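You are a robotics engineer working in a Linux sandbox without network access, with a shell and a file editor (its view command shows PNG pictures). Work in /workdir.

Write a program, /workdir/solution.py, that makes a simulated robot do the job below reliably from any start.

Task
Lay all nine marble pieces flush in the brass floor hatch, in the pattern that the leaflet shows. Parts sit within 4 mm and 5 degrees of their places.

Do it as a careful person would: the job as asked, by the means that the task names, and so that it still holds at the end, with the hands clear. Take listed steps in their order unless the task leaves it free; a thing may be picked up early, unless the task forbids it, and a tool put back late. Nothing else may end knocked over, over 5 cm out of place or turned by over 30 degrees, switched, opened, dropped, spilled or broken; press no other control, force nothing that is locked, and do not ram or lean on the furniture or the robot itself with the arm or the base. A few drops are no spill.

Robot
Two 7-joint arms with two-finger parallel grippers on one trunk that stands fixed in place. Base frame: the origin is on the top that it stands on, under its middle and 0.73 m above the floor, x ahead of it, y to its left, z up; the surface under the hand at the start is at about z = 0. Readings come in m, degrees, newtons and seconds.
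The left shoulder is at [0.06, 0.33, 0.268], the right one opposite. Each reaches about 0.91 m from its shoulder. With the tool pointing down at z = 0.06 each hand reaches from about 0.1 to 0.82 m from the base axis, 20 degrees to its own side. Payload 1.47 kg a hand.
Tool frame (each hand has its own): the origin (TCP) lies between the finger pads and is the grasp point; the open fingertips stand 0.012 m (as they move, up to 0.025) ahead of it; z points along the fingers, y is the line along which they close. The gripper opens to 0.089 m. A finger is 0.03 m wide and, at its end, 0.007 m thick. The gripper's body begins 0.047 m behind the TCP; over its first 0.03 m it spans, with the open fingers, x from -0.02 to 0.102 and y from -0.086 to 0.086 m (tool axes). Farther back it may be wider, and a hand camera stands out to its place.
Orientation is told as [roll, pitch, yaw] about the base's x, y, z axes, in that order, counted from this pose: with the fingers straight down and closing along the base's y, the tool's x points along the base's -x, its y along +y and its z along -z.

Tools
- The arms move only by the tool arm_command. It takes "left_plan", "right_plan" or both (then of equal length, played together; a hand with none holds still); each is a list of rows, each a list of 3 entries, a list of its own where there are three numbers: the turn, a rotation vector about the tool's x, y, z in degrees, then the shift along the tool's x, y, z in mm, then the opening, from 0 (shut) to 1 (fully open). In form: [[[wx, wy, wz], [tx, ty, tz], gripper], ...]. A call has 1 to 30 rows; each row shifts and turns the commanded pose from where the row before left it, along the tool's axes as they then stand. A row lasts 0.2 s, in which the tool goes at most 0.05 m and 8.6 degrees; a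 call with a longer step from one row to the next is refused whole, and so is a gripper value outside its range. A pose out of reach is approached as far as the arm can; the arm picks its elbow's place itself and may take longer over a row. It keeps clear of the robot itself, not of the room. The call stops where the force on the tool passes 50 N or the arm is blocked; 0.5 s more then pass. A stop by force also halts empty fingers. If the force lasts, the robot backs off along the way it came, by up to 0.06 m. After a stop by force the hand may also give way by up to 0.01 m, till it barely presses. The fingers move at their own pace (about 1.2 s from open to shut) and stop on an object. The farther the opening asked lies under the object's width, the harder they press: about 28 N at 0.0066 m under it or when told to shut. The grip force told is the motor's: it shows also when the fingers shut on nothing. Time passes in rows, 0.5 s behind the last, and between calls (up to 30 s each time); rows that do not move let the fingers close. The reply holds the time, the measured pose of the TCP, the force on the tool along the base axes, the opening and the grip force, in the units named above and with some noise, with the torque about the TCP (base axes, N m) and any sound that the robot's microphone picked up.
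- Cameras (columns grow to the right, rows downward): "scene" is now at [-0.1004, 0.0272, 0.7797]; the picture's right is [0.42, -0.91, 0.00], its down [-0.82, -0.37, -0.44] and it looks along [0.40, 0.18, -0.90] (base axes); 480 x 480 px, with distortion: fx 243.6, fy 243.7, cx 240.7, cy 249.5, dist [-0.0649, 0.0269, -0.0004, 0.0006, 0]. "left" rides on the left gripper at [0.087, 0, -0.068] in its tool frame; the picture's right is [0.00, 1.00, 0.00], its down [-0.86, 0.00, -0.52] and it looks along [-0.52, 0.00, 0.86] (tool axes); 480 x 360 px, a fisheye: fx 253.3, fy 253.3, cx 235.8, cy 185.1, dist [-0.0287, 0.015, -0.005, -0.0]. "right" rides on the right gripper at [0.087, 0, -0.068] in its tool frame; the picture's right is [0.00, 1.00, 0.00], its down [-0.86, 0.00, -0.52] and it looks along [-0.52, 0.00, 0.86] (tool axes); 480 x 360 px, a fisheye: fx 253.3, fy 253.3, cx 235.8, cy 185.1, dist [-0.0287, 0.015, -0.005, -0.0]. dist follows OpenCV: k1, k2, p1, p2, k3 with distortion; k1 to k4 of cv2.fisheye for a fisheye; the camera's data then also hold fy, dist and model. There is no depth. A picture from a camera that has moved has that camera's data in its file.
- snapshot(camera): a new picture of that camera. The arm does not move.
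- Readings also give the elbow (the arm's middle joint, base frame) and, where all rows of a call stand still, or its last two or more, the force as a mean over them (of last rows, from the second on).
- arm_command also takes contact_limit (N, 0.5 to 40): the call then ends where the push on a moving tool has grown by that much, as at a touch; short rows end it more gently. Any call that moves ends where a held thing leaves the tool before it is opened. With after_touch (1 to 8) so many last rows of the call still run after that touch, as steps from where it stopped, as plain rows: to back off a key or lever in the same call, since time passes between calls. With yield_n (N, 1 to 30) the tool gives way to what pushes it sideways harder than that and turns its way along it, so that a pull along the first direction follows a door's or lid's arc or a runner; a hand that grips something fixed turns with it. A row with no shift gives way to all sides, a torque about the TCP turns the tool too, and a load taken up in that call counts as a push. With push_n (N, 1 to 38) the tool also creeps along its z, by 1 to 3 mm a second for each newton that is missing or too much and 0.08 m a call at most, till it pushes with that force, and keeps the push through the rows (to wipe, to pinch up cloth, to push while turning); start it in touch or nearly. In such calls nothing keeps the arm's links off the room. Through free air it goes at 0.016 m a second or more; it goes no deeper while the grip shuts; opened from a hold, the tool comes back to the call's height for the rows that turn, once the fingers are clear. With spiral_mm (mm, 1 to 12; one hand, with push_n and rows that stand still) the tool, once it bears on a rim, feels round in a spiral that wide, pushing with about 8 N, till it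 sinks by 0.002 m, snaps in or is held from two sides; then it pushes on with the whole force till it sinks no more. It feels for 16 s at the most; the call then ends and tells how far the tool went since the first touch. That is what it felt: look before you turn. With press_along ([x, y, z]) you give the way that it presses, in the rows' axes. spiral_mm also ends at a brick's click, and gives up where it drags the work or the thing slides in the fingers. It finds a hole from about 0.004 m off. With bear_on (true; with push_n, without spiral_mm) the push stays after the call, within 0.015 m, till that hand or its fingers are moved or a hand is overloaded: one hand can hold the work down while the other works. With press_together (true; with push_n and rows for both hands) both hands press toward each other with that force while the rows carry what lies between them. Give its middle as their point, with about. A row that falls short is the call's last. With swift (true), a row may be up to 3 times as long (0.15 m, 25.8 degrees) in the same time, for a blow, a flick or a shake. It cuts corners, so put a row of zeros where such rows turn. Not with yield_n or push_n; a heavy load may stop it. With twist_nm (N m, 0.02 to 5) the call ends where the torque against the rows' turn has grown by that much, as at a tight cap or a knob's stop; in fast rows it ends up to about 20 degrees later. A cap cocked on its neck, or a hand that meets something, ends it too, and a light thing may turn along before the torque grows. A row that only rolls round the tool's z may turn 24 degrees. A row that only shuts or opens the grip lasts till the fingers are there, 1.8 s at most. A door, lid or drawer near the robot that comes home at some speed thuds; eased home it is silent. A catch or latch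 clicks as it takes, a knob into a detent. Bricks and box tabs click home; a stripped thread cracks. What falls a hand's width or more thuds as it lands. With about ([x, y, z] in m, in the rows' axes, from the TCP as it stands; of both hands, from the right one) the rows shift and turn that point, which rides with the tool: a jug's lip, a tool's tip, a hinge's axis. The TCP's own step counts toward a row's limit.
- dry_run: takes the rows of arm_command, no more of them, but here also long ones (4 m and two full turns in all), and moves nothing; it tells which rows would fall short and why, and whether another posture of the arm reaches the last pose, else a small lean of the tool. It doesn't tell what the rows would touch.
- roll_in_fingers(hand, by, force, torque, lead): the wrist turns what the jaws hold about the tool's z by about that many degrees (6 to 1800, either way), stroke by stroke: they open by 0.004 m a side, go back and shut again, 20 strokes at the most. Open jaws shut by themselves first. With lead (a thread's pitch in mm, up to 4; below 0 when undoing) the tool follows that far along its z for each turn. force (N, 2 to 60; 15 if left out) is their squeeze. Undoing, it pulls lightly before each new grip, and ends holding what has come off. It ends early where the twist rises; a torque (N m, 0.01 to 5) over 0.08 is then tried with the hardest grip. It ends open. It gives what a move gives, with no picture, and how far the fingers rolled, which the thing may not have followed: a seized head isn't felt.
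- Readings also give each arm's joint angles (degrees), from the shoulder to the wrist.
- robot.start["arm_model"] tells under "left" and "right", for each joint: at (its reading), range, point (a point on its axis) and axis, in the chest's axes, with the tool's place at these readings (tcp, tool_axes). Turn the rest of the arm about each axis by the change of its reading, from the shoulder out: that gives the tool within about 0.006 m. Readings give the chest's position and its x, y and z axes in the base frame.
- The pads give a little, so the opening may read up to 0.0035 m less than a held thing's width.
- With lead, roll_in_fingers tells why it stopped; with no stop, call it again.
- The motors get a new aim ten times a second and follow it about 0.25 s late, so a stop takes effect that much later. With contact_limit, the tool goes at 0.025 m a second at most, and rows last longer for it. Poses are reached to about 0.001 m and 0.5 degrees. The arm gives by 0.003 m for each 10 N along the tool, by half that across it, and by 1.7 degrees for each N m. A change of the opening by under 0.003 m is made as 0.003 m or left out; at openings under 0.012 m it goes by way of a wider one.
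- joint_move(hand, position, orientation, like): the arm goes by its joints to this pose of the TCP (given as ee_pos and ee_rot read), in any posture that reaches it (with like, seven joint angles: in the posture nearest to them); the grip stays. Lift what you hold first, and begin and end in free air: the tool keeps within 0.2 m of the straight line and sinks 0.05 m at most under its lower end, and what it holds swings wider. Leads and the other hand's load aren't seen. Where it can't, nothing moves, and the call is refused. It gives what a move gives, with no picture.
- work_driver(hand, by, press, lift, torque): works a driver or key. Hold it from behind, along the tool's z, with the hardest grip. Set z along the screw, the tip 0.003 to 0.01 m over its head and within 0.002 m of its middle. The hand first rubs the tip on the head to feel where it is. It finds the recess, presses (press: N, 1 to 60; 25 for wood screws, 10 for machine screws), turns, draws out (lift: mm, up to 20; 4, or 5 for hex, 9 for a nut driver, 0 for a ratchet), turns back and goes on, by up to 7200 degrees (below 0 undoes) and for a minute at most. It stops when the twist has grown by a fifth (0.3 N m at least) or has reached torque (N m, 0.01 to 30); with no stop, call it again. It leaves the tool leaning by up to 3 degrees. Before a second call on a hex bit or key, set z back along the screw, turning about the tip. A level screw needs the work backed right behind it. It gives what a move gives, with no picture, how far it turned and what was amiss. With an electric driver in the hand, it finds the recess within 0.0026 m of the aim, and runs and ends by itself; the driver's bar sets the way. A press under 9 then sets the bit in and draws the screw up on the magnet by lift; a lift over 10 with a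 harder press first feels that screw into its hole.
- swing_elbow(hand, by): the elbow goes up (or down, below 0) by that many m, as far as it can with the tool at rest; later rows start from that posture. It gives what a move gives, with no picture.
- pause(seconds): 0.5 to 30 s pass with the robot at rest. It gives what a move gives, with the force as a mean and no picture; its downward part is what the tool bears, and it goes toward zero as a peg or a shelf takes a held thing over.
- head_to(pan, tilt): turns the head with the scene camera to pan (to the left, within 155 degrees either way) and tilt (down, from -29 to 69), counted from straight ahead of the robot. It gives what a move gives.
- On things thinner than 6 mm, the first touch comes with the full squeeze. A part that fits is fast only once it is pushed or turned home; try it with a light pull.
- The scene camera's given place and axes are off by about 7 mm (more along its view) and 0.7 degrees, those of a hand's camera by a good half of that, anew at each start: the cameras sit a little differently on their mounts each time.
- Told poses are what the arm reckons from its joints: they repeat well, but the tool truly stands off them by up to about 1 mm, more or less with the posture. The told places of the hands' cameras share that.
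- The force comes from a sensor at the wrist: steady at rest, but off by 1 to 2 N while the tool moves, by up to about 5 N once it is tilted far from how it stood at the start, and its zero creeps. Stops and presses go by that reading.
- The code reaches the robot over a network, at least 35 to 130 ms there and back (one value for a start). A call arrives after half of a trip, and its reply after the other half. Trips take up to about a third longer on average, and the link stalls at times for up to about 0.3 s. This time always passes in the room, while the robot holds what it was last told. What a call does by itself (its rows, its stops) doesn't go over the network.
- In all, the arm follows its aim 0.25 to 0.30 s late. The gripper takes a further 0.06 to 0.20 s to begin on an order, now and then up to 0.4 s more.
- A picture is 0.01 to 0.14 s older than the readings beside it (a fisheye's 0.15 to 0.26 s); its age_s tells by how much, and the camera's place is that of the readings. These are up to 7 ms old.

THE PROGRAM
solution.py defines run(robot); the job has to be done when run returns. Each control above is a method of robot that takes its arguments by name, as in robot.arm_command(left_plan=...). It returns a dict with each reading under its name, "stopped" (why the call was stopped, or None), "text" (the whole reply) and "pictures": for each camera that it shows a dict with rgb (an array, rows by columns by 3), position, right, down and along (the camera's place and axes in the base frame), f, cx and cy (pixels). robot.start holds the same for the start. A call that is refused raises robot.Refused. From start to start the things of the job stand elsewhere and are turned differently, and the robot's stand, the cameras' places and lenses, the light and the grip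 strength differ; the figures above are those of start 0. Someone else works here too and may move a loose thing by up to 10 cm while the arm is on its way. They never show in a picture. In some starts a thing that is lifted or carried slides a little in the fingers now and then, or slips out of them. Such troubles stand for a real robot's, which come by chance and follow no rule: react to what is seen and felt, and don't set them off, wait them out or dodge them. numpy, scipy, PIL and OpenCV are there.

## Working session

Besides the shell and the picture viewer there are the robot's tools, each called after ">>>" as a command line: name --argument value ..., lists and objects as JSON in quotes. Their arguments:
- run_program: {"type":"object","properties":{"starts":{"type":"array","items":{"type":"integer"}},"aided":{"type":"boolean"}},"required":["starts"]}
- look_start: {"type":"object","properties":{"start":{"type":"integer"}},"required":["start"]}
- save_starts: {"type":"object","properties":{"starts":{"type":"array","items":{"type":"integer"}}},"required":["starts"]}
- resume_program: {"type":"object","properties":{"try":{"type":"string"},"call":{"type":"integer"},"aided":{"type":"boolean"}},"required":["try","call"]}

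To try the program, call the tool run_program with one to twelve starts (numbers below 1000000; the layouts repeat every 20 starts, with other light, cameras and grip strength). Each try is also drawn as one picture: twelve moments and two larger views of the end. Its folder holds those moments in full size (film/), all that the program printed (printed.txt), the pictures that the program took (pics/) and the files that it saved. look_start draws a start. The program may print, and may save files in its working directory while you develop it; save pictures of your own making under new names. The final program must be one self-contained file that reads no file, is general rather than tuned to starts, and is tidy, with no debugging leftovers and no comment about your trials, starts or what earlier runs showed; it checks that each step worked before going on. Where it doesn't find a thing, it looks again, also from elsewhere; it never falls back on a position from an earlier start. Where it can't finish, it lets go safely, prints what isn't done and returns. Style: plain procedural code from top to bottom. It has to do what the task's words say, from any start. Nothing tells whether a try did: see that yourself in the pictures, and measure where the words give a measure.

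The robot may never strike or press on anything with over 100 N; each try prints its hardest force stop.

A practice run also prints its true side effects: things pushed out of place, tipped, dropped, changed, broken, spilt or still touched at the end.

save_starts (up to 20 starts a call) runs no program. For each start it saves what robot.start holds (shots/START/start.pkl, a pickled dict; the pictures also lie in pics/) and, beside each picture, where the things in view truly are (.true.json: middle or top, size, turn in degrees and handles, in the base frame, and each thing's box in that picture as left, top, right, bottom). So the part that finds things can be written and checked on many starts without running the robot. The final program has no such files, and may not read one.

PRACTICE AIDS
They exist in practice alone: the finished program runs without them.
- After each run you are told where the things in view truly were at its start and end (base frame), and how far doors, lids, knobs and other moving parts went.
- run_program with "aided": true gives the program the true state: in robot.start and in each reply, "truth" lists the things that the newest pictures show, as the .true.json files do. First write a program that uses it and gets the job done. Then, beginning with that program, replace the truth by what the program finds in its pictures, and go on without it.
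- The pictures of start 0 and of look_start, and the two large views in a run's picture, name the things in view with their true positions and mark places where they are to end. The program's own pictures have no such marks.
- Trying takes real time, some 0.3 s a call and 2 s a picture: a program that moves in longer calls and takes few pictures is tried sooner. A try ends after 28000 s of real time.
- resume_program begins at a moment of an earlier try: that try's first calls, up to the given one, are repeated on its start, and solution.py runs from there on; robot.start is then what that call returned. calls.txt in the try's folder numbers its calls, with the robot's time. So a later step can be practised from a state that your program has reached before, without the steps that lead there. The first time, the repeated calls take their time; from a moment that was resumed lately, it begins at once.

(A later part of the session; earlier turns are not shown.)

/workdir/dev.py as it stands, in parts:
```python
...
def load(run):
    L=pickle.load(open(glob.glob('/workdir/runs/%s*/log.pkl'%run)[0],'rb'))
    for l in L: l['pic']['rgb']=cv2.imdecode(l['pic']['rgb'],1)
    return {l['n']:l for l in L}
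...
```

```bash
cd /workdir && sed -n 1030,1534p solution.py
```

```text
def grasps_of(kind, T, others, grips):
    """The grasps on a piece that have room for the fingers, as (cost, grasp)."""
    grasps = []
    for turn, offset, (lean, depth) in itertools.product(turns_of(kind), OFFSETS[kind], grips):
        grasp = grasp_pose(kind, turn, offset, lean, depth)
        room = room_for_fingers(kind, T @ grasp, others)
        if room > 0:
            cost = 2 * max(0.0, 1 - room / (5 * MM)) + 80 * abs(offset) + abs(lean) / 30 + 3 * (depth < GRIP_DEPTH)
            grasps.append((cost + tilt_of(T) / 100, grasp))
    return grasps


def hatch_footprint():
    return apply(known["hatch"], at_height(RIM_OUTER * SQUARE, 0.0))[:, :2]


def best_plan(indices, places):
    """The best way to take one of the loose pieces to one of the places, as (piece, hand, grasp, place).

    A piece that can't go straight there is first fetched to a better spot; its place is then None.
    """
    plans = []
    for index in indices:
        kind, T = known["loose"][index]
        for grips, targets in (([(0, GRIP_DEPTH)], [p for p in places if PLACES[p][1] == kind]), (OTHER_GRIPS, [])):
            for cost, grasp in grasps_of(kind, T, others_than(index), grips):
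                for hand in SIDE:
                    pick = cost + trouble(hand, T @ grasp) + 0.3 * (hand != known["busy"])
                    plans.append((pick + 8, index, hand, grasp, None))
                    for place in targets if pick < np.inf else ():
                        put = min(trouble(hand, in_hatch(PLACES[place][2] @ S @ grasp)) for S in spins(kind))
                        plans.append((pick + put, index, hand, grasp, place))
    best = min(plans, key=lambda plan: plan[0], default=(np.inf,))
    return best[1:] if best[0] < np.inf else None


# ---------------------------------------------------------------- picking

def sight_piece(views, index):
    """Measures a loose piece anew. Tells whether it still lies where it was thought to."""
    kind, before = known["loose"][index]
    T, support = fit_piece(views[-1:], kind, before, any_way_round=len(views) == 1)
    if support < 0.55 or sum(not has_colour(view, kind, T) for view in views) > 1:
        known["doubted"].append(known["loose"].pop(index))
        note_pieces(views[-1:], around(before))
        return False
    T = fit_piece(views, kind, T)[0] if len(views) > 1 else T
    known["loose"][index] = (kind, T)
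    return mismatch(level_pose(before, 0.0), level_pose(T, 0.0)) < 25 * MM and not stands(T)


def at_rest(T):
    """The pose of a flat piece with its height set to that of the table's or a board's top, if it is near."""
    z = min((THICK / 2, THICK), key=lambda level: abs(level - T[2, 3]))
    return level_pose(T, z) if tilt_of(T) < 0.5 and abs(z - T[2, 3]) < 3 * MM else T


def holding(hand, kind):
    return known["opening"][hand] < WIDTH[kind] and abs(reading(hand, "gripper_width") - WIDTH[kind] + MM) < 4 * MM


def viewpoint(hand, tool, number):
    """The poses to look from on the way to a grasp: from either side of the piece, then from close by."""
    distance, swing = ((0.11, 30), (0.07, -30), (0.04, 0))[number]
    wrist = wrist_angle(hand, tool)
    swung = backed_off(tool, distance) @ pose(yaw=wrist - np.clip(wrist + swing, 0, 360))
    return swung if awkwardness(hand, swung) < np.inf else backed_off(tool, distance)


def pick(robot, hand, index, grasp):
    """Takes a piece that the hand hovers over. Gives its pose in the tool frame, or None."""
    kind, views = known["loose"][index][0], []
    for number in range(3):
        if number > 0:
            move(robot, hand, [viewpoint(hand, known["loose"][index][1] @ grasp, number)], settle=1)
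        views.append(look(robot, hand))
        if not sight_piece(views, index):
            return None
    tool = at_rest(known["loose"][index][1]) @ grasp
    if creep(robot, hand, [backed_off(tool, 14 * MM)], 4, 15 * MM):
        creep(robot, hand, [tool])
    if mismatch(tool_pose(hand), tool) < 4 * MM:
        set_opening(robot, hand, WIDTH[kind] - 12 * MM)
        if holding(hand, kind):
            slide = step_of(inverse(tool) @ tool_pose(hand)) * [1, 0, 1, 0, 1, 0]
            move(robot, hand, [backed_off(tool, 12 * MM)], step=6 * MM)
            if holding(hand, kind):
                del known["loose"][index]
                return inverse(grasp @ nudge(slide))
        set_opening(robot, hand, WIDTH[kind] + JAW_PLAY)
    move(robot, hand, [backed_off(tool_pose(hand), 45 * MM)])
    return None


def sight_held(view, kind, held):
    """Measures how the piece sits in the fingers, where it may have slid or pivoted. None if it isn't seen."""
    tool, axes = view["tool"], np.abs(held[:3, :3].T)
    best = (None, 0.45)
    for slide, sag, pivot, roll, bonus in ((1.0, 2.5, 1.5, 0.5, 0.0), (4, 4, 7, 3, -0.06)):
        doubt = np.concatenate([axes @ [slide, 0.7, sag] * MM, axes @ [roll, pivot, 0.5]])
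        T, support = fit([dict(view, clear=view["lens"])], EDGES[kind], tool @ held, doubt)
        seen = inverse(tool) @ T
        if support + bonus > best[1] and seen[2, 3] > held[2, 3] - 3 * MM:
            best = (seen, support + bonus)
    return best[0]


def let_go(robot, hand, kind):
    """Opens just so far that the piece slides down between the pads, and withdraws."""
    set_opening(robot, hand, WIDTH[kind] + 2.5 * MM)
    set_opening(robot, hand, WIDTH[kind] + 8 * MM)
    move(robot, hand, [backed_off(tool_pose(hand), 22 * MM)], step=11 * MM)


def put_down(robot, hand, kind, held):
    """Lowers the held piece onto whatever lies under it and lets go."""
    tool = tool_pose(hand)
    if creep(robot, hand, [raised(tool, THICK + 6 * MM - (tool @ held)[2, 3])], 2.5, 4 * MM):
        creep(robot, hand, [raised(tool, THICK / 2 - 2 * MM - (tool @ held)[2, 3])], 2.5)
    if holding(hand, kind):
        known["loose"].append((kind, tool_pose(hand) @ held))
    let_go(robot, hand, kind)


def set_aside(robot, hand, kind, held):
    """Puts the held piece down on the nearest free spot where it is easy to take upright."""
    now = tool_pose(hand) @ held
    things = [footprint(k, T) for k, T in known["loose"]] + [hatch_footprint()]
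    spots = []
    for x in np.arange(0.18, 0.45, 0.015):
        for y in known["hatch"][1, 3] + np.arange(-0.36, 0.36, 0.015):
            for yaw in (yaw_of(now), yaw_of(now) + wrap(90 - yaw_of(now), 180)):
                T = pose(x, y, THICK, yaw)
                room = min(gap_between(footprint(kind, T), other) for other in things)
                if room > 22 * MM:
                    ease = min(awkwardness(h, T @ grasp_pose(kind, turn)) for h in SIDE for turn in (0, 180))
                    cost = ease + awkwardness(hand, T @ inverse(held)) + 3 * mismatch(now, T) - 10 * min(room, 0.04)
                    spots.append((cost, T @ inverse(held)))
    for _, tool in sorted(spots, key=lambda spot: spot[0])[:40:4]:
        if travel(robot, hand, raised(tool, 30 * MM), tool[2, 3] + 40 * MM, apply(held, corners(kind)), [tool]):
            break
        if not holding(hand, kind):
            return
    put_down(robot, hand, kind, held)


# ---------------------------------------------------------------- laying

# How far toward the middle of the hatch the pieces of each step enter, where there is room for that.
ENTRY_MARGIN = MM * np.array([2.0, 0.0, 2.5, 0.0, 0.0])
# Where a push on a piece's inner faces ends, in the piece's frame; x points back from the face.
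PUSH_ENDS = {"strip": [pose(0, 11 * MM, 0, 90)],
             "white": [pose(-22.5 * MM, 2 * MM, 0, 180), pose(2 * MM, -22.5 * MM, 0, -90)],
             "black": [pose(-13.5 * MM, -13.5 * MM, 0, -135)], "diamond": []}
SHUT_TIPS = lattice((-15 * MM, 15 * MM), (-7 * MM, 7 * MM), (fingertip_reach(0.0), 0.0), 5 * MM)


def inward(T, by):
    return pose(*(-by * unit(T[:2, 3]))) @ T


def align(robot, hand, kind, held, target):
    """Brings the held piece to hover over the target, a pose in the hatch's frame.

    The first look is from further up and in, where the piece hides none of the hatch's walls.
    Gives the piece's pose in the tool frame, or None where it can't be laid as it is held.
    """
    for attempt in range(6):
        tool = in_hatch(target) @ inverse(held)
        hover = raised(tool, THICK + 4 * MM)
        way = mismatch(hover, tool_pose(hand))
        if tilt_of(tool) > 8:
            return None
        if attempt > 0 and way < 3 * MM:
            return held
        close = attempt > 0 and way < 40 * MM
        if close:
            arrived = move(robot, hand, [raised(hover, 5 * MM), hover], 4 * MM, settle=1, contact_limit=4)
        else:
            overview = raised(in_hatch(inward(target, 12 * MM)) @ inverse(held), 2 * THICK + 4 * MM)
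            arrived = travel(robot, hand, overview, CARRY_HEIGHT, apply(held, corners(kind)), [tool])
        if not arrived or not holding(hand, kind):
            return None
        view = look(robot, hand)
        held = sight_held(view, kind, held)
        if held is None:
            return None
        if not follow_hatch(cover(view, apply(view["tool"] @ held, corners(kind))), 1.2 * MM if close else 3 * MM):
            return None
    return None


def seat(robot, hand, kind, goal):
    """Lowers the held piece to the goal, giving way to what pushes it sideways. Tells whether it got there."""
    move(robot, hand, [raised_to(goal, tool_pose(hand)[2, 3] - MM)], settle=3)
    free = wrench(hand)
    creep(robot, hand, [goal])
    aim, felt, stalls = goal.copy(), np.zeros(6), 0
    for push in range(12):
        x, y, z = tool_pose(hand)[:3, 3]
        aim = pose(yaw=2 * felt[5]) @ aim
        aim[:3, 3] = x + 0.25 * MM * felt[0], y + 0.25 * MM * felt[1], max(goal[2, 3], z - (2.2 + 0.15 * push) * MM)
        move(robot, hand, [aim], 1.5 * MM, settle=3)
        felt, height = wrench(hand) - free, tool_pose(hand)[2, 3]
        sideways, tipping = np.linalg.norm(felt[:2]), np.linalg.norm(felt[3:5])
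        stalls = stalls + 1 if height > z - 0.2 * MM else 0
        if not holding(hand, kind) or tipping > 0.27 or felt[2] > 13:
            return False
        if height < goal[2, 3] + 1.2 * MM and felt[2] < 3.5 and sideways < 2.5 and tipping < 0.12:
            return True
        if stalls == 3:
            break
    return False


def fingertip(T, heading, height):
    """The tool's pose with its shut fingertips over a pose in the hatch's frame, that high over the rim."""
    x, y, _ = in_hatch(T)[:3, 3]
    return upright(x, y, RIM_TOP + height + fingertip_reach(0.0), heading)


def press_home(robot, hand, place):
    """Presses on a place with shut fingers. Tells whether a piece lies there level with the rim."""
    flush = fingertip(inward(PLACES[place][2], 2 * MM), heading_of(tool_pose(hand)), 0.0)
    set_opening(robot, hand, 0.0)
    creep(robot, hand, [raised(flush, 18 * MM), raised(flush, 8 * MM)], 4, 5 * MM)
    for force in (10, 22):
        creep(robot, hand, [raised(flush, -force * 0.35 * MM)], force)
        proud = tool_pose(hand)[2, 3] - flush[2, 3]
        if proud < 1.5 * MM:
            break
    move(robot, hand, [raised(flush, max(proud, 0.0) + 12 * MM)])
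    return abs(proud) < 1.8 * MM


def snug(robot, hand, place):
    """Pushes a piece in the hatch out against the rim or the border, wherever the fingertips fit beside it.

    Tells whether it got there.
    """
    _, kind, T = PLACES[place]
    for face in PUSH_ENDS[kind]:
        ways = []
        for turn, half in ((90, 7 * MM), (-90, 7 * MM), (0, 15 * MM), (180, 15 * MM)):
            heading = yaw_of(in_hatch(T @ face)) + turn
            start, end = (fingertip(T @ face @ pose(x=half + gap), heading, -7 * MM) for gap in (12 * MM, 0.0))
            if room_by_pieces(apply(start, SHUT_TIPS), laid_pieces(but=place)) > 2 * MM:
                ways.append((awkwardness(hand, end) + 5 * mismatch(start, tool_pose(hand)), start, end))
        cost, start, end = min(ways, key=lambda way: way[0], default=(np.inf, None, None))
        if cost == np.inf:
            continue
        known["opening"][hand] = 0.0
        over = raised(start, 19 * MM)
        if not travel(robot, hand, over, over[2, 3], onward=[start]):
            continue
        if creep(robot, hand, [start], 4, 3 * MM):
            for _ in range(3):
                if creep(robot, hand, [end], 6) or apart(tool_pose(hand), end) < 2 * MM:
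                    break
        short = np.linalg.norm((tool_pose(hand) - end)[:3, 3])
        move(robot, hand, [pose(*(0.25 * (start - end)[:3, 3])) @ raised(tool_pose(hand), by) for by in (0.0, 19 * MM)])
        if short > 4 * MM:
            return False
    return True


def make_flush(robot, hand, place):
    """Presses the piece under the hand home and pushes it outward; where both work, its place counts as filled."""
    move(robot, hand, [raised_to(tool_pose(hand), RIM_TOP + THICK + 30 * MM)])
    if press_home(robot, hand, place) and snug(robot, hand, place):
        known["laid"].append(place)


def lay(robot, hand, kind, held, place):
    """Brings the held piece into its place and lets go of it there, or else somewhere safe."""
    step, _, T = PLACES[place]
    entry = inward(T, ENTRY_MARGIN[step])
    spin = min(spins(kind), key=lambda S: trouble(hand, in_hatch(entry @ S) @ inverse(held)))
    tips = box([-15 * MM, 15 * MM], [-WIDTH[kind] / 2, WIDTH[kind] / 2], [fingertip_reach(WIDTH[kind])])
    for x, y in MM * np.array([(0, 0), (0, 0), (1.5, 0), (-1.5, 0), (0, 1.5), (0, -1.5)]):
        target = entry @ pose(x, y) @ spin
        seen = align(robot, hand, kind, held, target)
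        if seen is None:
            break
        held = seen
        tool = in_hatch(target) @ inverse(held)
        lift = RIM_TOP + 1.5 * MM - apply(tool, tips)[:, 2].min()
        if lift > THICK - 3 * MM:
            break
        if seat(robot, hand, kind, raised(tool, lift)):
            let_go(robot, hand, kind)
        if not holding(hand, kind):
            break
        move(robot, hand, [raised_to(tool_pose(hand), tool[2, 3] + THICK + 8 * MM)], 5 * MM)
    if holding(hand, kind):
        known["failed"].append((hand, in_hatch(T @ spin) @ inverse(held)))
        set_aside(robot, hand, kind, held)
        for other in known["laid"]:
            snug(robot, hand, other)
    elif apart(tool_pose(hand) @ held, in_hatch(T)) < 10 * MM:
        make_flush(robot, hand, place)


# ---------------------------------------------------------------- pieces that went astray

def lies_at(kind, T, place):
    """Whether a loose piece lies in a place, or is about to drop into it."""
    _, wanted, goal = PLACES[place]
    turn = min(abs(wrap(yaw_of(in_hatch(goal @ S)) - yaw_of(T))) for S in spins(wanted))
    return kind == wanted and apart(T, in_hatch(goal)) < 9 * MM and turn < 10 and T[2, 3] < RIM_TOP + 3 * MM


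def hover_over(robot, kind, T):
    """Brings shut fingertips over a piece's middle. Gives the hand and the tool's pose at the touch, or None twice."""
    x, y, z = upper_face(kind, T)[:3, 3]
    ways = [(hand, upright(x, y, z + fingertip_reach(0.0), yaw_of(T) + turn)) for hand in SIDE for turn in (0, 180)]
    hand, tool = min(ways, key=lambda way: trouble(*way) + 0.3 * (way[0] != known["busy"]))
    if awkwardness(hand, tool) == np.inf:
        return None, None
    take_turn(robot, hand)
    known["opening"][hand] = 0.0
    arrived = travel(robot, hand, raised(tool, 25 * MM), 0.1, onward=[tool])
    known["failed"].append((hand, tool))
    return (hand, tool) if arrived else (None, None)


def touch(robot, kind, T):
    """Sets shut fingertips on a piece. Gives the hand, or None where it doesn't get there or feels nothing."""
    hand, tool = hover_over(robot, kind, T)
    if hand is None:
        known["doubted"].append((kind, T))
    elif creep(robot, hand, [raised(tool, -10 * MM if stands(T) else -5 * MM)], 3, 2 * MM):
        known["doubted"] += [(kind, T)] * 2
        move(robot, hand, [raised(tool, 25 * MM)])
    else:
        return hand
    return None


def waist_of(kind):
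    return at_height(along_outline(OUTLINE[kind], 8 * MM)[0], 0.0)


def best_drag(kind, T, others):
    """The shortest free way to where a piece leaves room for the fingers, other than those already tried."""
    waist = waist_of(kind)

    def gain(shift):
        moved = pose(*shift) @ T
        fingers = max(room_for_fingers(kind, moved @ grasp_pose(kind, turn, offset), others) - 0.05 * abs(offset)
                      for turn in turns_of(kind)[:2] for offset in OFFSETS[kind])
        way = min(room_by_pieces(apply(pose(*(shift * share)) @ T, waist), others) for share in (0.3, 0.6, 1))
        leaflet = room_by_leaflet(apply(moved, waist)) - 20 * MM
        tried = sum(apart(T, start) < 20 * MM and unit(shift) @ unit(past) > 0.5 for start, past in known["dragged"])
        return min(fingers, 5 * MM) + 3 * min(way, leaflet, 0.0) - 0.08 * np.linalg.norm(shift) - 15 * MM * tried

    headings = np.append(yaw_of(T) + np.arange(0, 360, 22.5), yaw_of(known["hatch"]) + np.arange(0, 360, 90))
    shifts = [length * MM * pose(yaw=heading)[:2, 0] for length in (8, 16, 24, 35, 50, 70) for heading in headings]
    return max(shifts, key=gain)


def drag_clear(robot, index):
    """Drags a piece that leaves no room for the fingers by its top."""
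    shift = best_drag(*known["loose"][index], others_than(index))
    kind, T = known["loose"].pop(index)
    hand = touch(robot, kind, T)
    if hand is not None:
        known["dragged"].append((T, shift))
        pressed = raised(tool_pose(hand), -2 * MM)
        move(robot, hand, [pressed], settle=1)
        move(robot, hand, [pose(*(1.25 * shift)) @ pressed], 3 * MM, contact_limit=15)
        move(robot, hand, [raised(tool_pose(hand), 30 * MM)])


def topple(robot, index):
    """Pushes a piece that stands on its side over by its upper edge, toward where it has more room."""
    others = others_than(index)
    kind, T = known["loose"].pop(index)

    def room(way):
        points = np.vstack([apply(T, waist_of(kind)) + by * way for by in (15 * MM, 35 * MM)])
        return min(room_by_pieces(points, others), room_by_leaflet(points))

    way = max((T[:3, 2], -T[:3, 2]), key=room)
    hand = touch(robot, kind, T)
    if hand is not None:
        over = raised(tool_pose(hand), 6 * MM)
        behind = pose(*(-22 * MM * way)) @ over
        if creep(robot, hand, [over, behind], 4, 4 * MM):
            creep(robot, hand, [raised(behind, -10 * MM)])
            creep(robot, hand, [pose(*(32 * MM * way)) @ raised(tool_pose(hand), MM)], 6)
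        move(robot, hand, [raised(tool_pose(hand), 30 * MM)])


# ---------------------------------------------------------------- the job

MOST_TRIES = 45


def get_ready(robot):
    """Finds the hatch, sets up both hand cameras and looks for the pieces. Tells whether the hatch was found."""
    for hand in ("left", "right", "left"):
        park(robot, hand)
    if not spot_hatch(robot):
        return False
    for hand in ("right", "left"):
        for _ in range(3):
            if calibrate(robot, hand):
                break
            park(robot, hand)
            spot_hatch(robot)
        survey(robot, hand)
    return True


def empty_places():
    return [place for place in range(len(PLACES)) if place not in known["laid"]]


def carry_out(robot, index, hand, grasp, place):
    kind, T = known["loose"][index]
    take_turn(robot, hand)
    known["opening"][hand] = WIDTH[kind] + JAW_PLAY
    first, *onward = [viewpoint(hand, T @ grasp, number) for number in range(3)] + [T @ grasp]
    if not travel(robot, hand, first, 0.11, onward=onward):
        known["failed"].append((hand, T @ grasp))
        park(robot, hand)
        return
    held = pick(robot, hand, index, grasp)
    if held is None:
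        known["failed"].append((hand, T @ grasp))
    elif place is None:
        set_aside(robot, hand, kind, held)
    else:
        lay(robot, hand, kind, held, place)


def advance(robot):
    """One try at the leaflet's earliest unfinished step. Pieces that lie in the hatch's way come first."""
    step, kind, _ = PLACES[empty_places()[0]]
    places = [place for place in empty_places() if PLACES[place][0] == step]
    if missing(kind) > 0:
        search(robot, kind)
    astray = [i for i, (k, T) in enumerate(known["loose"]) if gap_between(footprint(k, T), hatch_footprint()) < -3 * MM]
    wanted = astray or [i for i, (k, _) in enumerate(known["loose"]) if k == kind]
    for index in wanted:
        if stands(known["loose"][index][1]):
            topple(robot, index)
            return
    for index, place in itertools.product(astray, empty_places()):
        if lies_at(*known["loose"][index], place) and known["pressed"].count(place) < 2:
            known["pressed"].append(place)
            hand, _ = hover_over(robot, *known["loose"].pop(index))
            if hand is not None:
                make_flush(robot, hand, place)
            return
    plan = best_plan(wanted, places)
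    if plan is not None:
        carry_out(robot, *plan)
    elif wanted:
        drag_clear(robot, wanted[0])


def inspect(robot):
    """Looks at the hatch from two sides and takes places that show the wrong colour for empty again."""
    hand = known["busy"]
    x, y, _ = known["hatch"][:3, 3]
    views = look_from(robot, hand, [upright(x, y, 0.13, SIDE[hand] * heading) for heading in (135, 90, 45)])
    if any(follow_hatch(view) for view in views[::-1]):
        known["laid"] = [place for place, (kind, T) in zip(known["laid"], laid_pieces())
                         if any(has_colour(view, kind, T) for view in views)]


def withdraw(robot, hand):
    """Sets down what the hand may still hold, and parks it."""
    width = reading(hand, "gripper_width")
    if width > known["opening"][hand] + 6 * MM:
        creep(robot, hand, [raised(tool_pose(hand), 25 * MM - tool_pose(hand)[2, 3])], 3, 3 * MM)
        set_opening(robot, hand, width + JAW_PLAY)
    park(robot, hand)


def run(robot):
    known.update(reading=robot.start, busy="left", hatch=None, leaflet=None,
                 loose=[], laid=[], doubted=[], failed=[], pressed=[], dragged=[],
                 opening={hand: FULL_OPENING for hand in SIDE}, mount={hand: np.eye(4) for hand in SIDE},
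                 brass={hand: BRASS_REDNESS for hand in SIDE})
    try:
        for _ in range(MOST_TRIES if get_ready(robot) else 0):
            advance(robot)
            if not empty_places():
                inspect(robot)
            if not empty_places():
                break
    except robot.Refused as refusal:
        print("The robot refused a call:", refusal)
    for hand in (known["busy"], OTHER[known["busy"]]):
        withdraw(robot, hand)
    if known["hatch"] is None:
        print("Not done: the hatch or the leaflet was not found, and no piece is laid.")
    elif empty_places():
        print("Not done: these pieces are not laid:", ", ".join(PLACES[place][1] for place in empty_places()))
    else:
        print("All nine pieces are laid.")
```

```bash
cd /workdir && cat runs/025_start107/pics/456_right.json | head -c 900; echo; cat > ev025.py <<'E'
import json,glob,os,sys,numpy as np
for d in sorted(glob.glob('runs/%s_start*'%sys.argv[1])):
    seq=[]
    for f in sorted(glob.glob(d+'/pics/*.json')):
        if 'true' in f: continue
        n,cam=os.path.basename(f)[:-5].split('_')[:2]
        if int(n)==0: continue
        if cam=='scene': seq.append('H'); continue
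        j=json.load(open(f))
        C=np.column_stack([j[k] for k in('right','down','along')]); M=np.column_stack([[0,1,0],[-.857,0,-.515],[-.515,0,.857]])
        R=C@M.T; p=np.array(j['position'])-R@[.087,0,-.068]
        seq.append('%s%s:%d'%(cam[0],n,round(p[2]*1000)))
    print(d[-3:],' '.join(seq)); print()
E
python3 ev025.py 025
```

```text
{"position": [0.4027, 0.1801, 0.1399], "right": [0.0028, -1.0, 0.0006], "down": [-0.8567, -0.002, 0.5158], "along": [-0.5158, -0.002, -0.8567], "f": 253.3, "cx": 235.8, "cy": 185.1, "fy": 253.3, "dist": [-0.0287, 0.015, -0.005, -0.0], "model": "fisheye", "age_s": 0.193}
100 H r015:200 r018:100 r022:90 r025:149 r029:260 r032:260 r035:261 l045:200 l049:100 l052:90 l056:150 l060:260 l063:260 l066:260 l070:150 l072:112 l075:81 l084:74 l086:58 l107:150 l110:111 l112:80 l120:75 l123:57 l144:150 l146:112 l148:80 l156:74 l158:59 l178:148 l181:111 l183:81 l192:74 l194:58 l214:145 l216:111 l218:79 l226:73 l228:55 l254:142 l257:107 l259:76 l268:72 l270:56 l297:139 l300:101 l302:74 l309:71 l311:56 l330:144 l333:105 l335:76 r355:148 r357:109 r359:76 r367:73 r369:57 l388:150 l390:114 l392:81 l399:74 l401:58 l415:130 l418:130 l421:130

101 H r014:198 r017:99 r021:90 r024:150 r028:259 r031:260 r034:260 l044:200 l048:100 l051:91 l055:150 l059:259 l062:260 l065:261 l069:150 l071:111 l074:80 l083:73 l085:58 l106:149 l109:111 l111:81 l120:74 l122:58 l144:147 l146:111 l148:80 l156:73 l158:57 l179:151 l181:111 l183:80 l196:74 l198:56 l218:147 l220:110 l222:79 l229:73 l232:56 l257:147 l259:110 l261:79 l268:73 l270:56 l295:147 l297:108 l299:78 l307:71 l309:56 r334:146 r336:102 r338:73 r346:74 r348:55 r361:151 r363:116 r366:80 r374:73 r376:58 r390:130 r393:130 r396:130

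102 H r016:198 r020:100 r023:90 r027:150 r031:260 r034:259 r037:260 l048:200 l051:101 l055:90 l058:150 l062:259 l066:261 l069:261 l073:150 l076:111 l078:81 l087:75 l089:58 l110:150 l113:112 l115:82 l123:73 l126:58 l148:151 l150:111 l152:81 l160:74 l162:58 l195:152 l197:112 l199:82 l211:74 l214:58 l233:149 l236:111 l238:79 l245:73 l247:56 l272:147 l274:108 l277:79 r285:150 r288:111 r290:78 r300:72 r302:57 r327:146 r329:108 r331:77 r339:70 r341:56 r403:132 r405:96 r408:68 r422:148 r424:103 r426:90 r432:143 r434:104 r436:75 r443:73 r445:56 r459:149 r461:114 r463:81 r471:73 r474:57 r487:130 r490:129 r493:129

103 H r016:199 r019:100 r023:91 r026:149 r030:259 r033:258 r036:261 l047:200 l050:100 l054:90 l057:150 l061:259 l064:260 l068:260 l072:150 l075:111 l077:80 l086:73 l088:58 l109:148 l112:109 l114:80 l122:75 l125:58 l146:147 l148:109 l150:79 l158:73 l160:58 l181:149 l183:110 l185:80 l197:75 l200:59 l221:150 l223:109 l225:78 l233:73 l235:57 l260:143 l262:104 l264:73 l272:71 l274:56 l301:145 l303:107 l305:78 l312:74 l314:62 r339:135 r341:98 r344:69 r351:71 r353:56 r368:149 r370:115 r372:81 r380:75 r382:57 r395:130 r398:130 r402:130

104 H r015:198 r018:100 r022:90 r025:149 r029:259 r032:258 r035:260 l045:201 l049:100 l052:90 l056:150 l059:259 l063:259 l066:260 l070:150 l072:112 l075:81 l084:73 l086:62 l107:149 l110:111 l112:81 l120:75 l123:58 l143:152 l146:109 l148:81 l156:72 l158:58 l181:141 l183:102 l185:73 l193:75 l195:63 l215:147 l217:112 l219:80 l227:71 l229:56 l255:146 l257:112 l259:80 l267:71 l269:55 l271:55 l296:145 l298:109 l300:78 l308:71 l310:56 r337:141 r339:104 r341:72 r350:72 r352:59 l371:149 l373:115 l375:83 l382:73 l385:57 l398:130 l401:130 l404:130

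105 H r014:199 r017:101 r021:89 r024:150 r028:260 r031:260 r034:259 l045:197 l048:101 l052:90 l055:150 l059:260 l062:260 l065:260 l071:152 l073:112 l076:80 l084:74 l087:57 l108:151 l110:112 l113:83 l121:74 l123:58 l145:142 l147:104 l149:75 l157:72 l159:56 l191:151 l193:112 l196:82 l207:75 l209:58 l229:148 l231:112 l233:80 l246:71 l249:55 l273:147 l275:111 l277:80 l285:72 l287:55 l312:147 l314:109 l316:78 l323:72 l325:56 r382:146 r384:104 r386:75 r401:147 r403:108 r405:77 r414:73 r416:56 r429:151 r432:114 r434:81 r442:74 r444:58 r458:131 r461:129 r464:130

106 H r015:200 r018:100 r022:90 r025:150 r029:260 r032:260 r035:260 l046:200 l049:100 l053:91 l056:149 l060:260 l063:259 l070:260 l074:150 l076:112 l079:81 l088:74 l090:58 l111:149 l114:112 l116:81 l121:150 l124:111 l126:81 l134:73 l136:59 l169:145 l171:107 l174:82 l182:73 l184:58 l204:151 l206:112 l208:81 l217:72 l219:57 l239:148 l241:112 l243:79 l250:71 l253:56 l277:148 l279:110 l281:81 l290:71 l292:55 l319:142 l321:109 l323:75 l331:72 l333:55 l352:141 l354:103 l356:75 l364:75 l366:55 l380:151 l382:113 l384:82 l391:73 l393:58 l407:130 l410:130 l413:130

107 H r015:199 r018:100 r022:90 r025:149 r029:259 r032:260 r035:260 l045:201 l049:100 l052:90 l056:150 l059:259 l063:260 l066:261 l070:152 l072:112 l075:82 l084:74 l086:61 l108:148 l110:110 l112:78 l121:72 l123:56 l145:149 l147:114 l149:81 l160:74 l163:59 l183:150 l185:111 l187:81 l196:73 l198:58 l218:149 l221:111 l223:79 l230:72 l232:56 l258:149 l260:110 l263:79 l270:71 l272:55 l297:170 l300:170 l303:170 l307:171 l313:259 l316:260 l322:260 r331:260 r334:260 r340:259 r343:261 r346:259 r349:260 l358:260 l361:259 l364:259 l367:260 l370:260 l374:259 r382:258 r385:259 r388:259 H r398:139 r400:102 r402:72 r405:170 r408:170 r411:140 r414:100 r416:69 r423:72 r425:55 r444:148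 r446:109 r448:78 r456:72 r458:56 r471:151 r473:112 r475:80 r483:72 r485:57 r498:130 r501:130 r505:129

108 H r015:200 r018:98 r022:91 r025:150 r029:260 r032:259 r035:261 l046:201 l049:100 l053:90 l056:150 l060:260 l063:259 l066:260 l071:151 l073:112 l075:81 l084:74 l086:61 l108:150 l111:112 l113:81 l121:74 l124:58 l144:150 l146:111 l149:81 l160:75 l162:58 l183:115 l186:91 l188:69 l209:150 l211:112 l213:80 l222:75 l224:60 l244:144 l246:112 l248:79 l256:72 l258:56 l283:142 l285:106 l287:77 l294:72 l297:56 l299:56 l323:145 l325:108 l327:78 l335:71 l337:56 r361:149 r363:108 r366:78 r373:72 r375:56 r389:149 r391:114 r393:80 l407:148 l410:153 l412:113 l414:81 l421:74 l423:58 l437:130 l440:130 l443:130

109 H r015:200 r018:99 r022:89 r025:150 r029:259 r032:260 r035:260 l045:200 l049:100 l052:90 l056:150 l059:260 l063:261 l066:261 l070:151 l072:115 l075:82 l084:75 l086:59 l107:150 l110:113 l112:82 l120:74 l123:57 l144:149 l146:113 l148:81 l156:74 l158:57 l179:134 l181:104 l183:76 l199:150 l201:114 l203:82 l214:75 l216:57 l235:145 l238:112 l240:80 l247:71 l249:55 l274:146 l276:112 l278:81 l287:71 l289:55 l315:147 l317:108 l319:79 l327:70 l329:55 r353:139 r355:99 r358:70 r368:73 r370:55 r384:147 r387:113 r389:81 r398:74 r400:56 r414:130 r417:130 r420:130

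110 H r015:199 r019:100 r022:89 r026:149 r030:260 r033:259 r036:260 l047:200 l050:100 l054:90 l057:150 l061:260 l064:260 l067:259 l071:156 l073:113 l076:81 l085:74 l087:57 l108:151 l111:114 l113:81 l124:74 l127:57 l147:153 l150:118 l152:80 l161:74 l163:58 l183:152 l185:110 l188:80 l195:74 l198:58 l217:148 l219:111 l222:79 l229:73 l231:56 l256:148 l258:111 l261:79 l268:72 l270:55 l296:148 l298:109 l300:79 l308:74 l310:56 r335:140 r337:99 r339:69 r350:70 r352:56 r367:151 r369:111 r371:79 r380:75 r382:59 r396:129 r399:129 r402:130

111 H r015:200 r018:100 r022:91 r025:150 r029:260 r032:260 r035:261 l046:199 l049:101 l053:90 l056:150 l060:260 l063:261 l066:259 l070:151 l072:111 l075:81 l084:73 l086:57 l107:149 l109:110 l112:81 l120:74 l123:58 l145:149 l147:110 l149:81 l157:73 l159:58 l180:137 l182:101 l184:75 l201:150 l203:110 l205:81 l214:73 l216:58 l239:148 l241:112 l243:79 l250:72 l253:56 l277:148 l281:110 l283:80 l290:72 l292:54 l318:147 l320:109 l322:78 l330:72 l332:56 r357:146 r359:102 r361:100 r366:142 r368:102 r370:73 r381:71 r383:57 r396:148 r399:113 r401:80 r408:73 r410:58 r425:130 r428:130 r431:129
```

```bash
cd /workdir && mkdir -p v && cat > cs.py <<'E'
import sys,glob,cv2,numpy as np
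def sheet(rows,out,run='025',w=300):
    h=w*3//4; n=max(len(r[1]) for r in rows); img=np.zeros((h*len(rows),w*n,3),np.uint8)
    for i,(s,calls) in enumerate(rows):
        for j,c in enumerate(calls):
            f=[f for f in glob.glob('runs/%s_start%d/pics/%03d_*.png'%(run,s,c))][0]
            im=cv2.resize(cv2.imread(f),(w,h),interpolation=cv2.INTER_AREA)
            im=(255*(im/255.)**0.75).astype(np.uint8)
            cv2.putText(im,'%d #%d'%(s,c),(4,16),0,0.55,(0,255,0),2); img[i*h:(i+1)*h,j*w:(j+1)*w]=im
    cv2.imwrite(out,img)
if __name__=='__main__':
    sheet([(100,[330,335,355,359,367]),(102,[272,277,285,290,300]),(102,[403,408,422,426,432]),(105,[382,386,401,405,414]),(106,[111,116,121,126,134])],'v/a.png')
    sheet([(107,[270,297,300,398,402]),(107,[405,408,411,416,423]),(108,[183,188,209,213,222]),(108,[389,393,407,410,421]),(109,[179,183,199,203,214]),(111,[180,184,201,205,214]),(111,[357,359,361,366,370])],'v/b.png',w=280)
E
python3 cs.py
```

```text
(no output)
```

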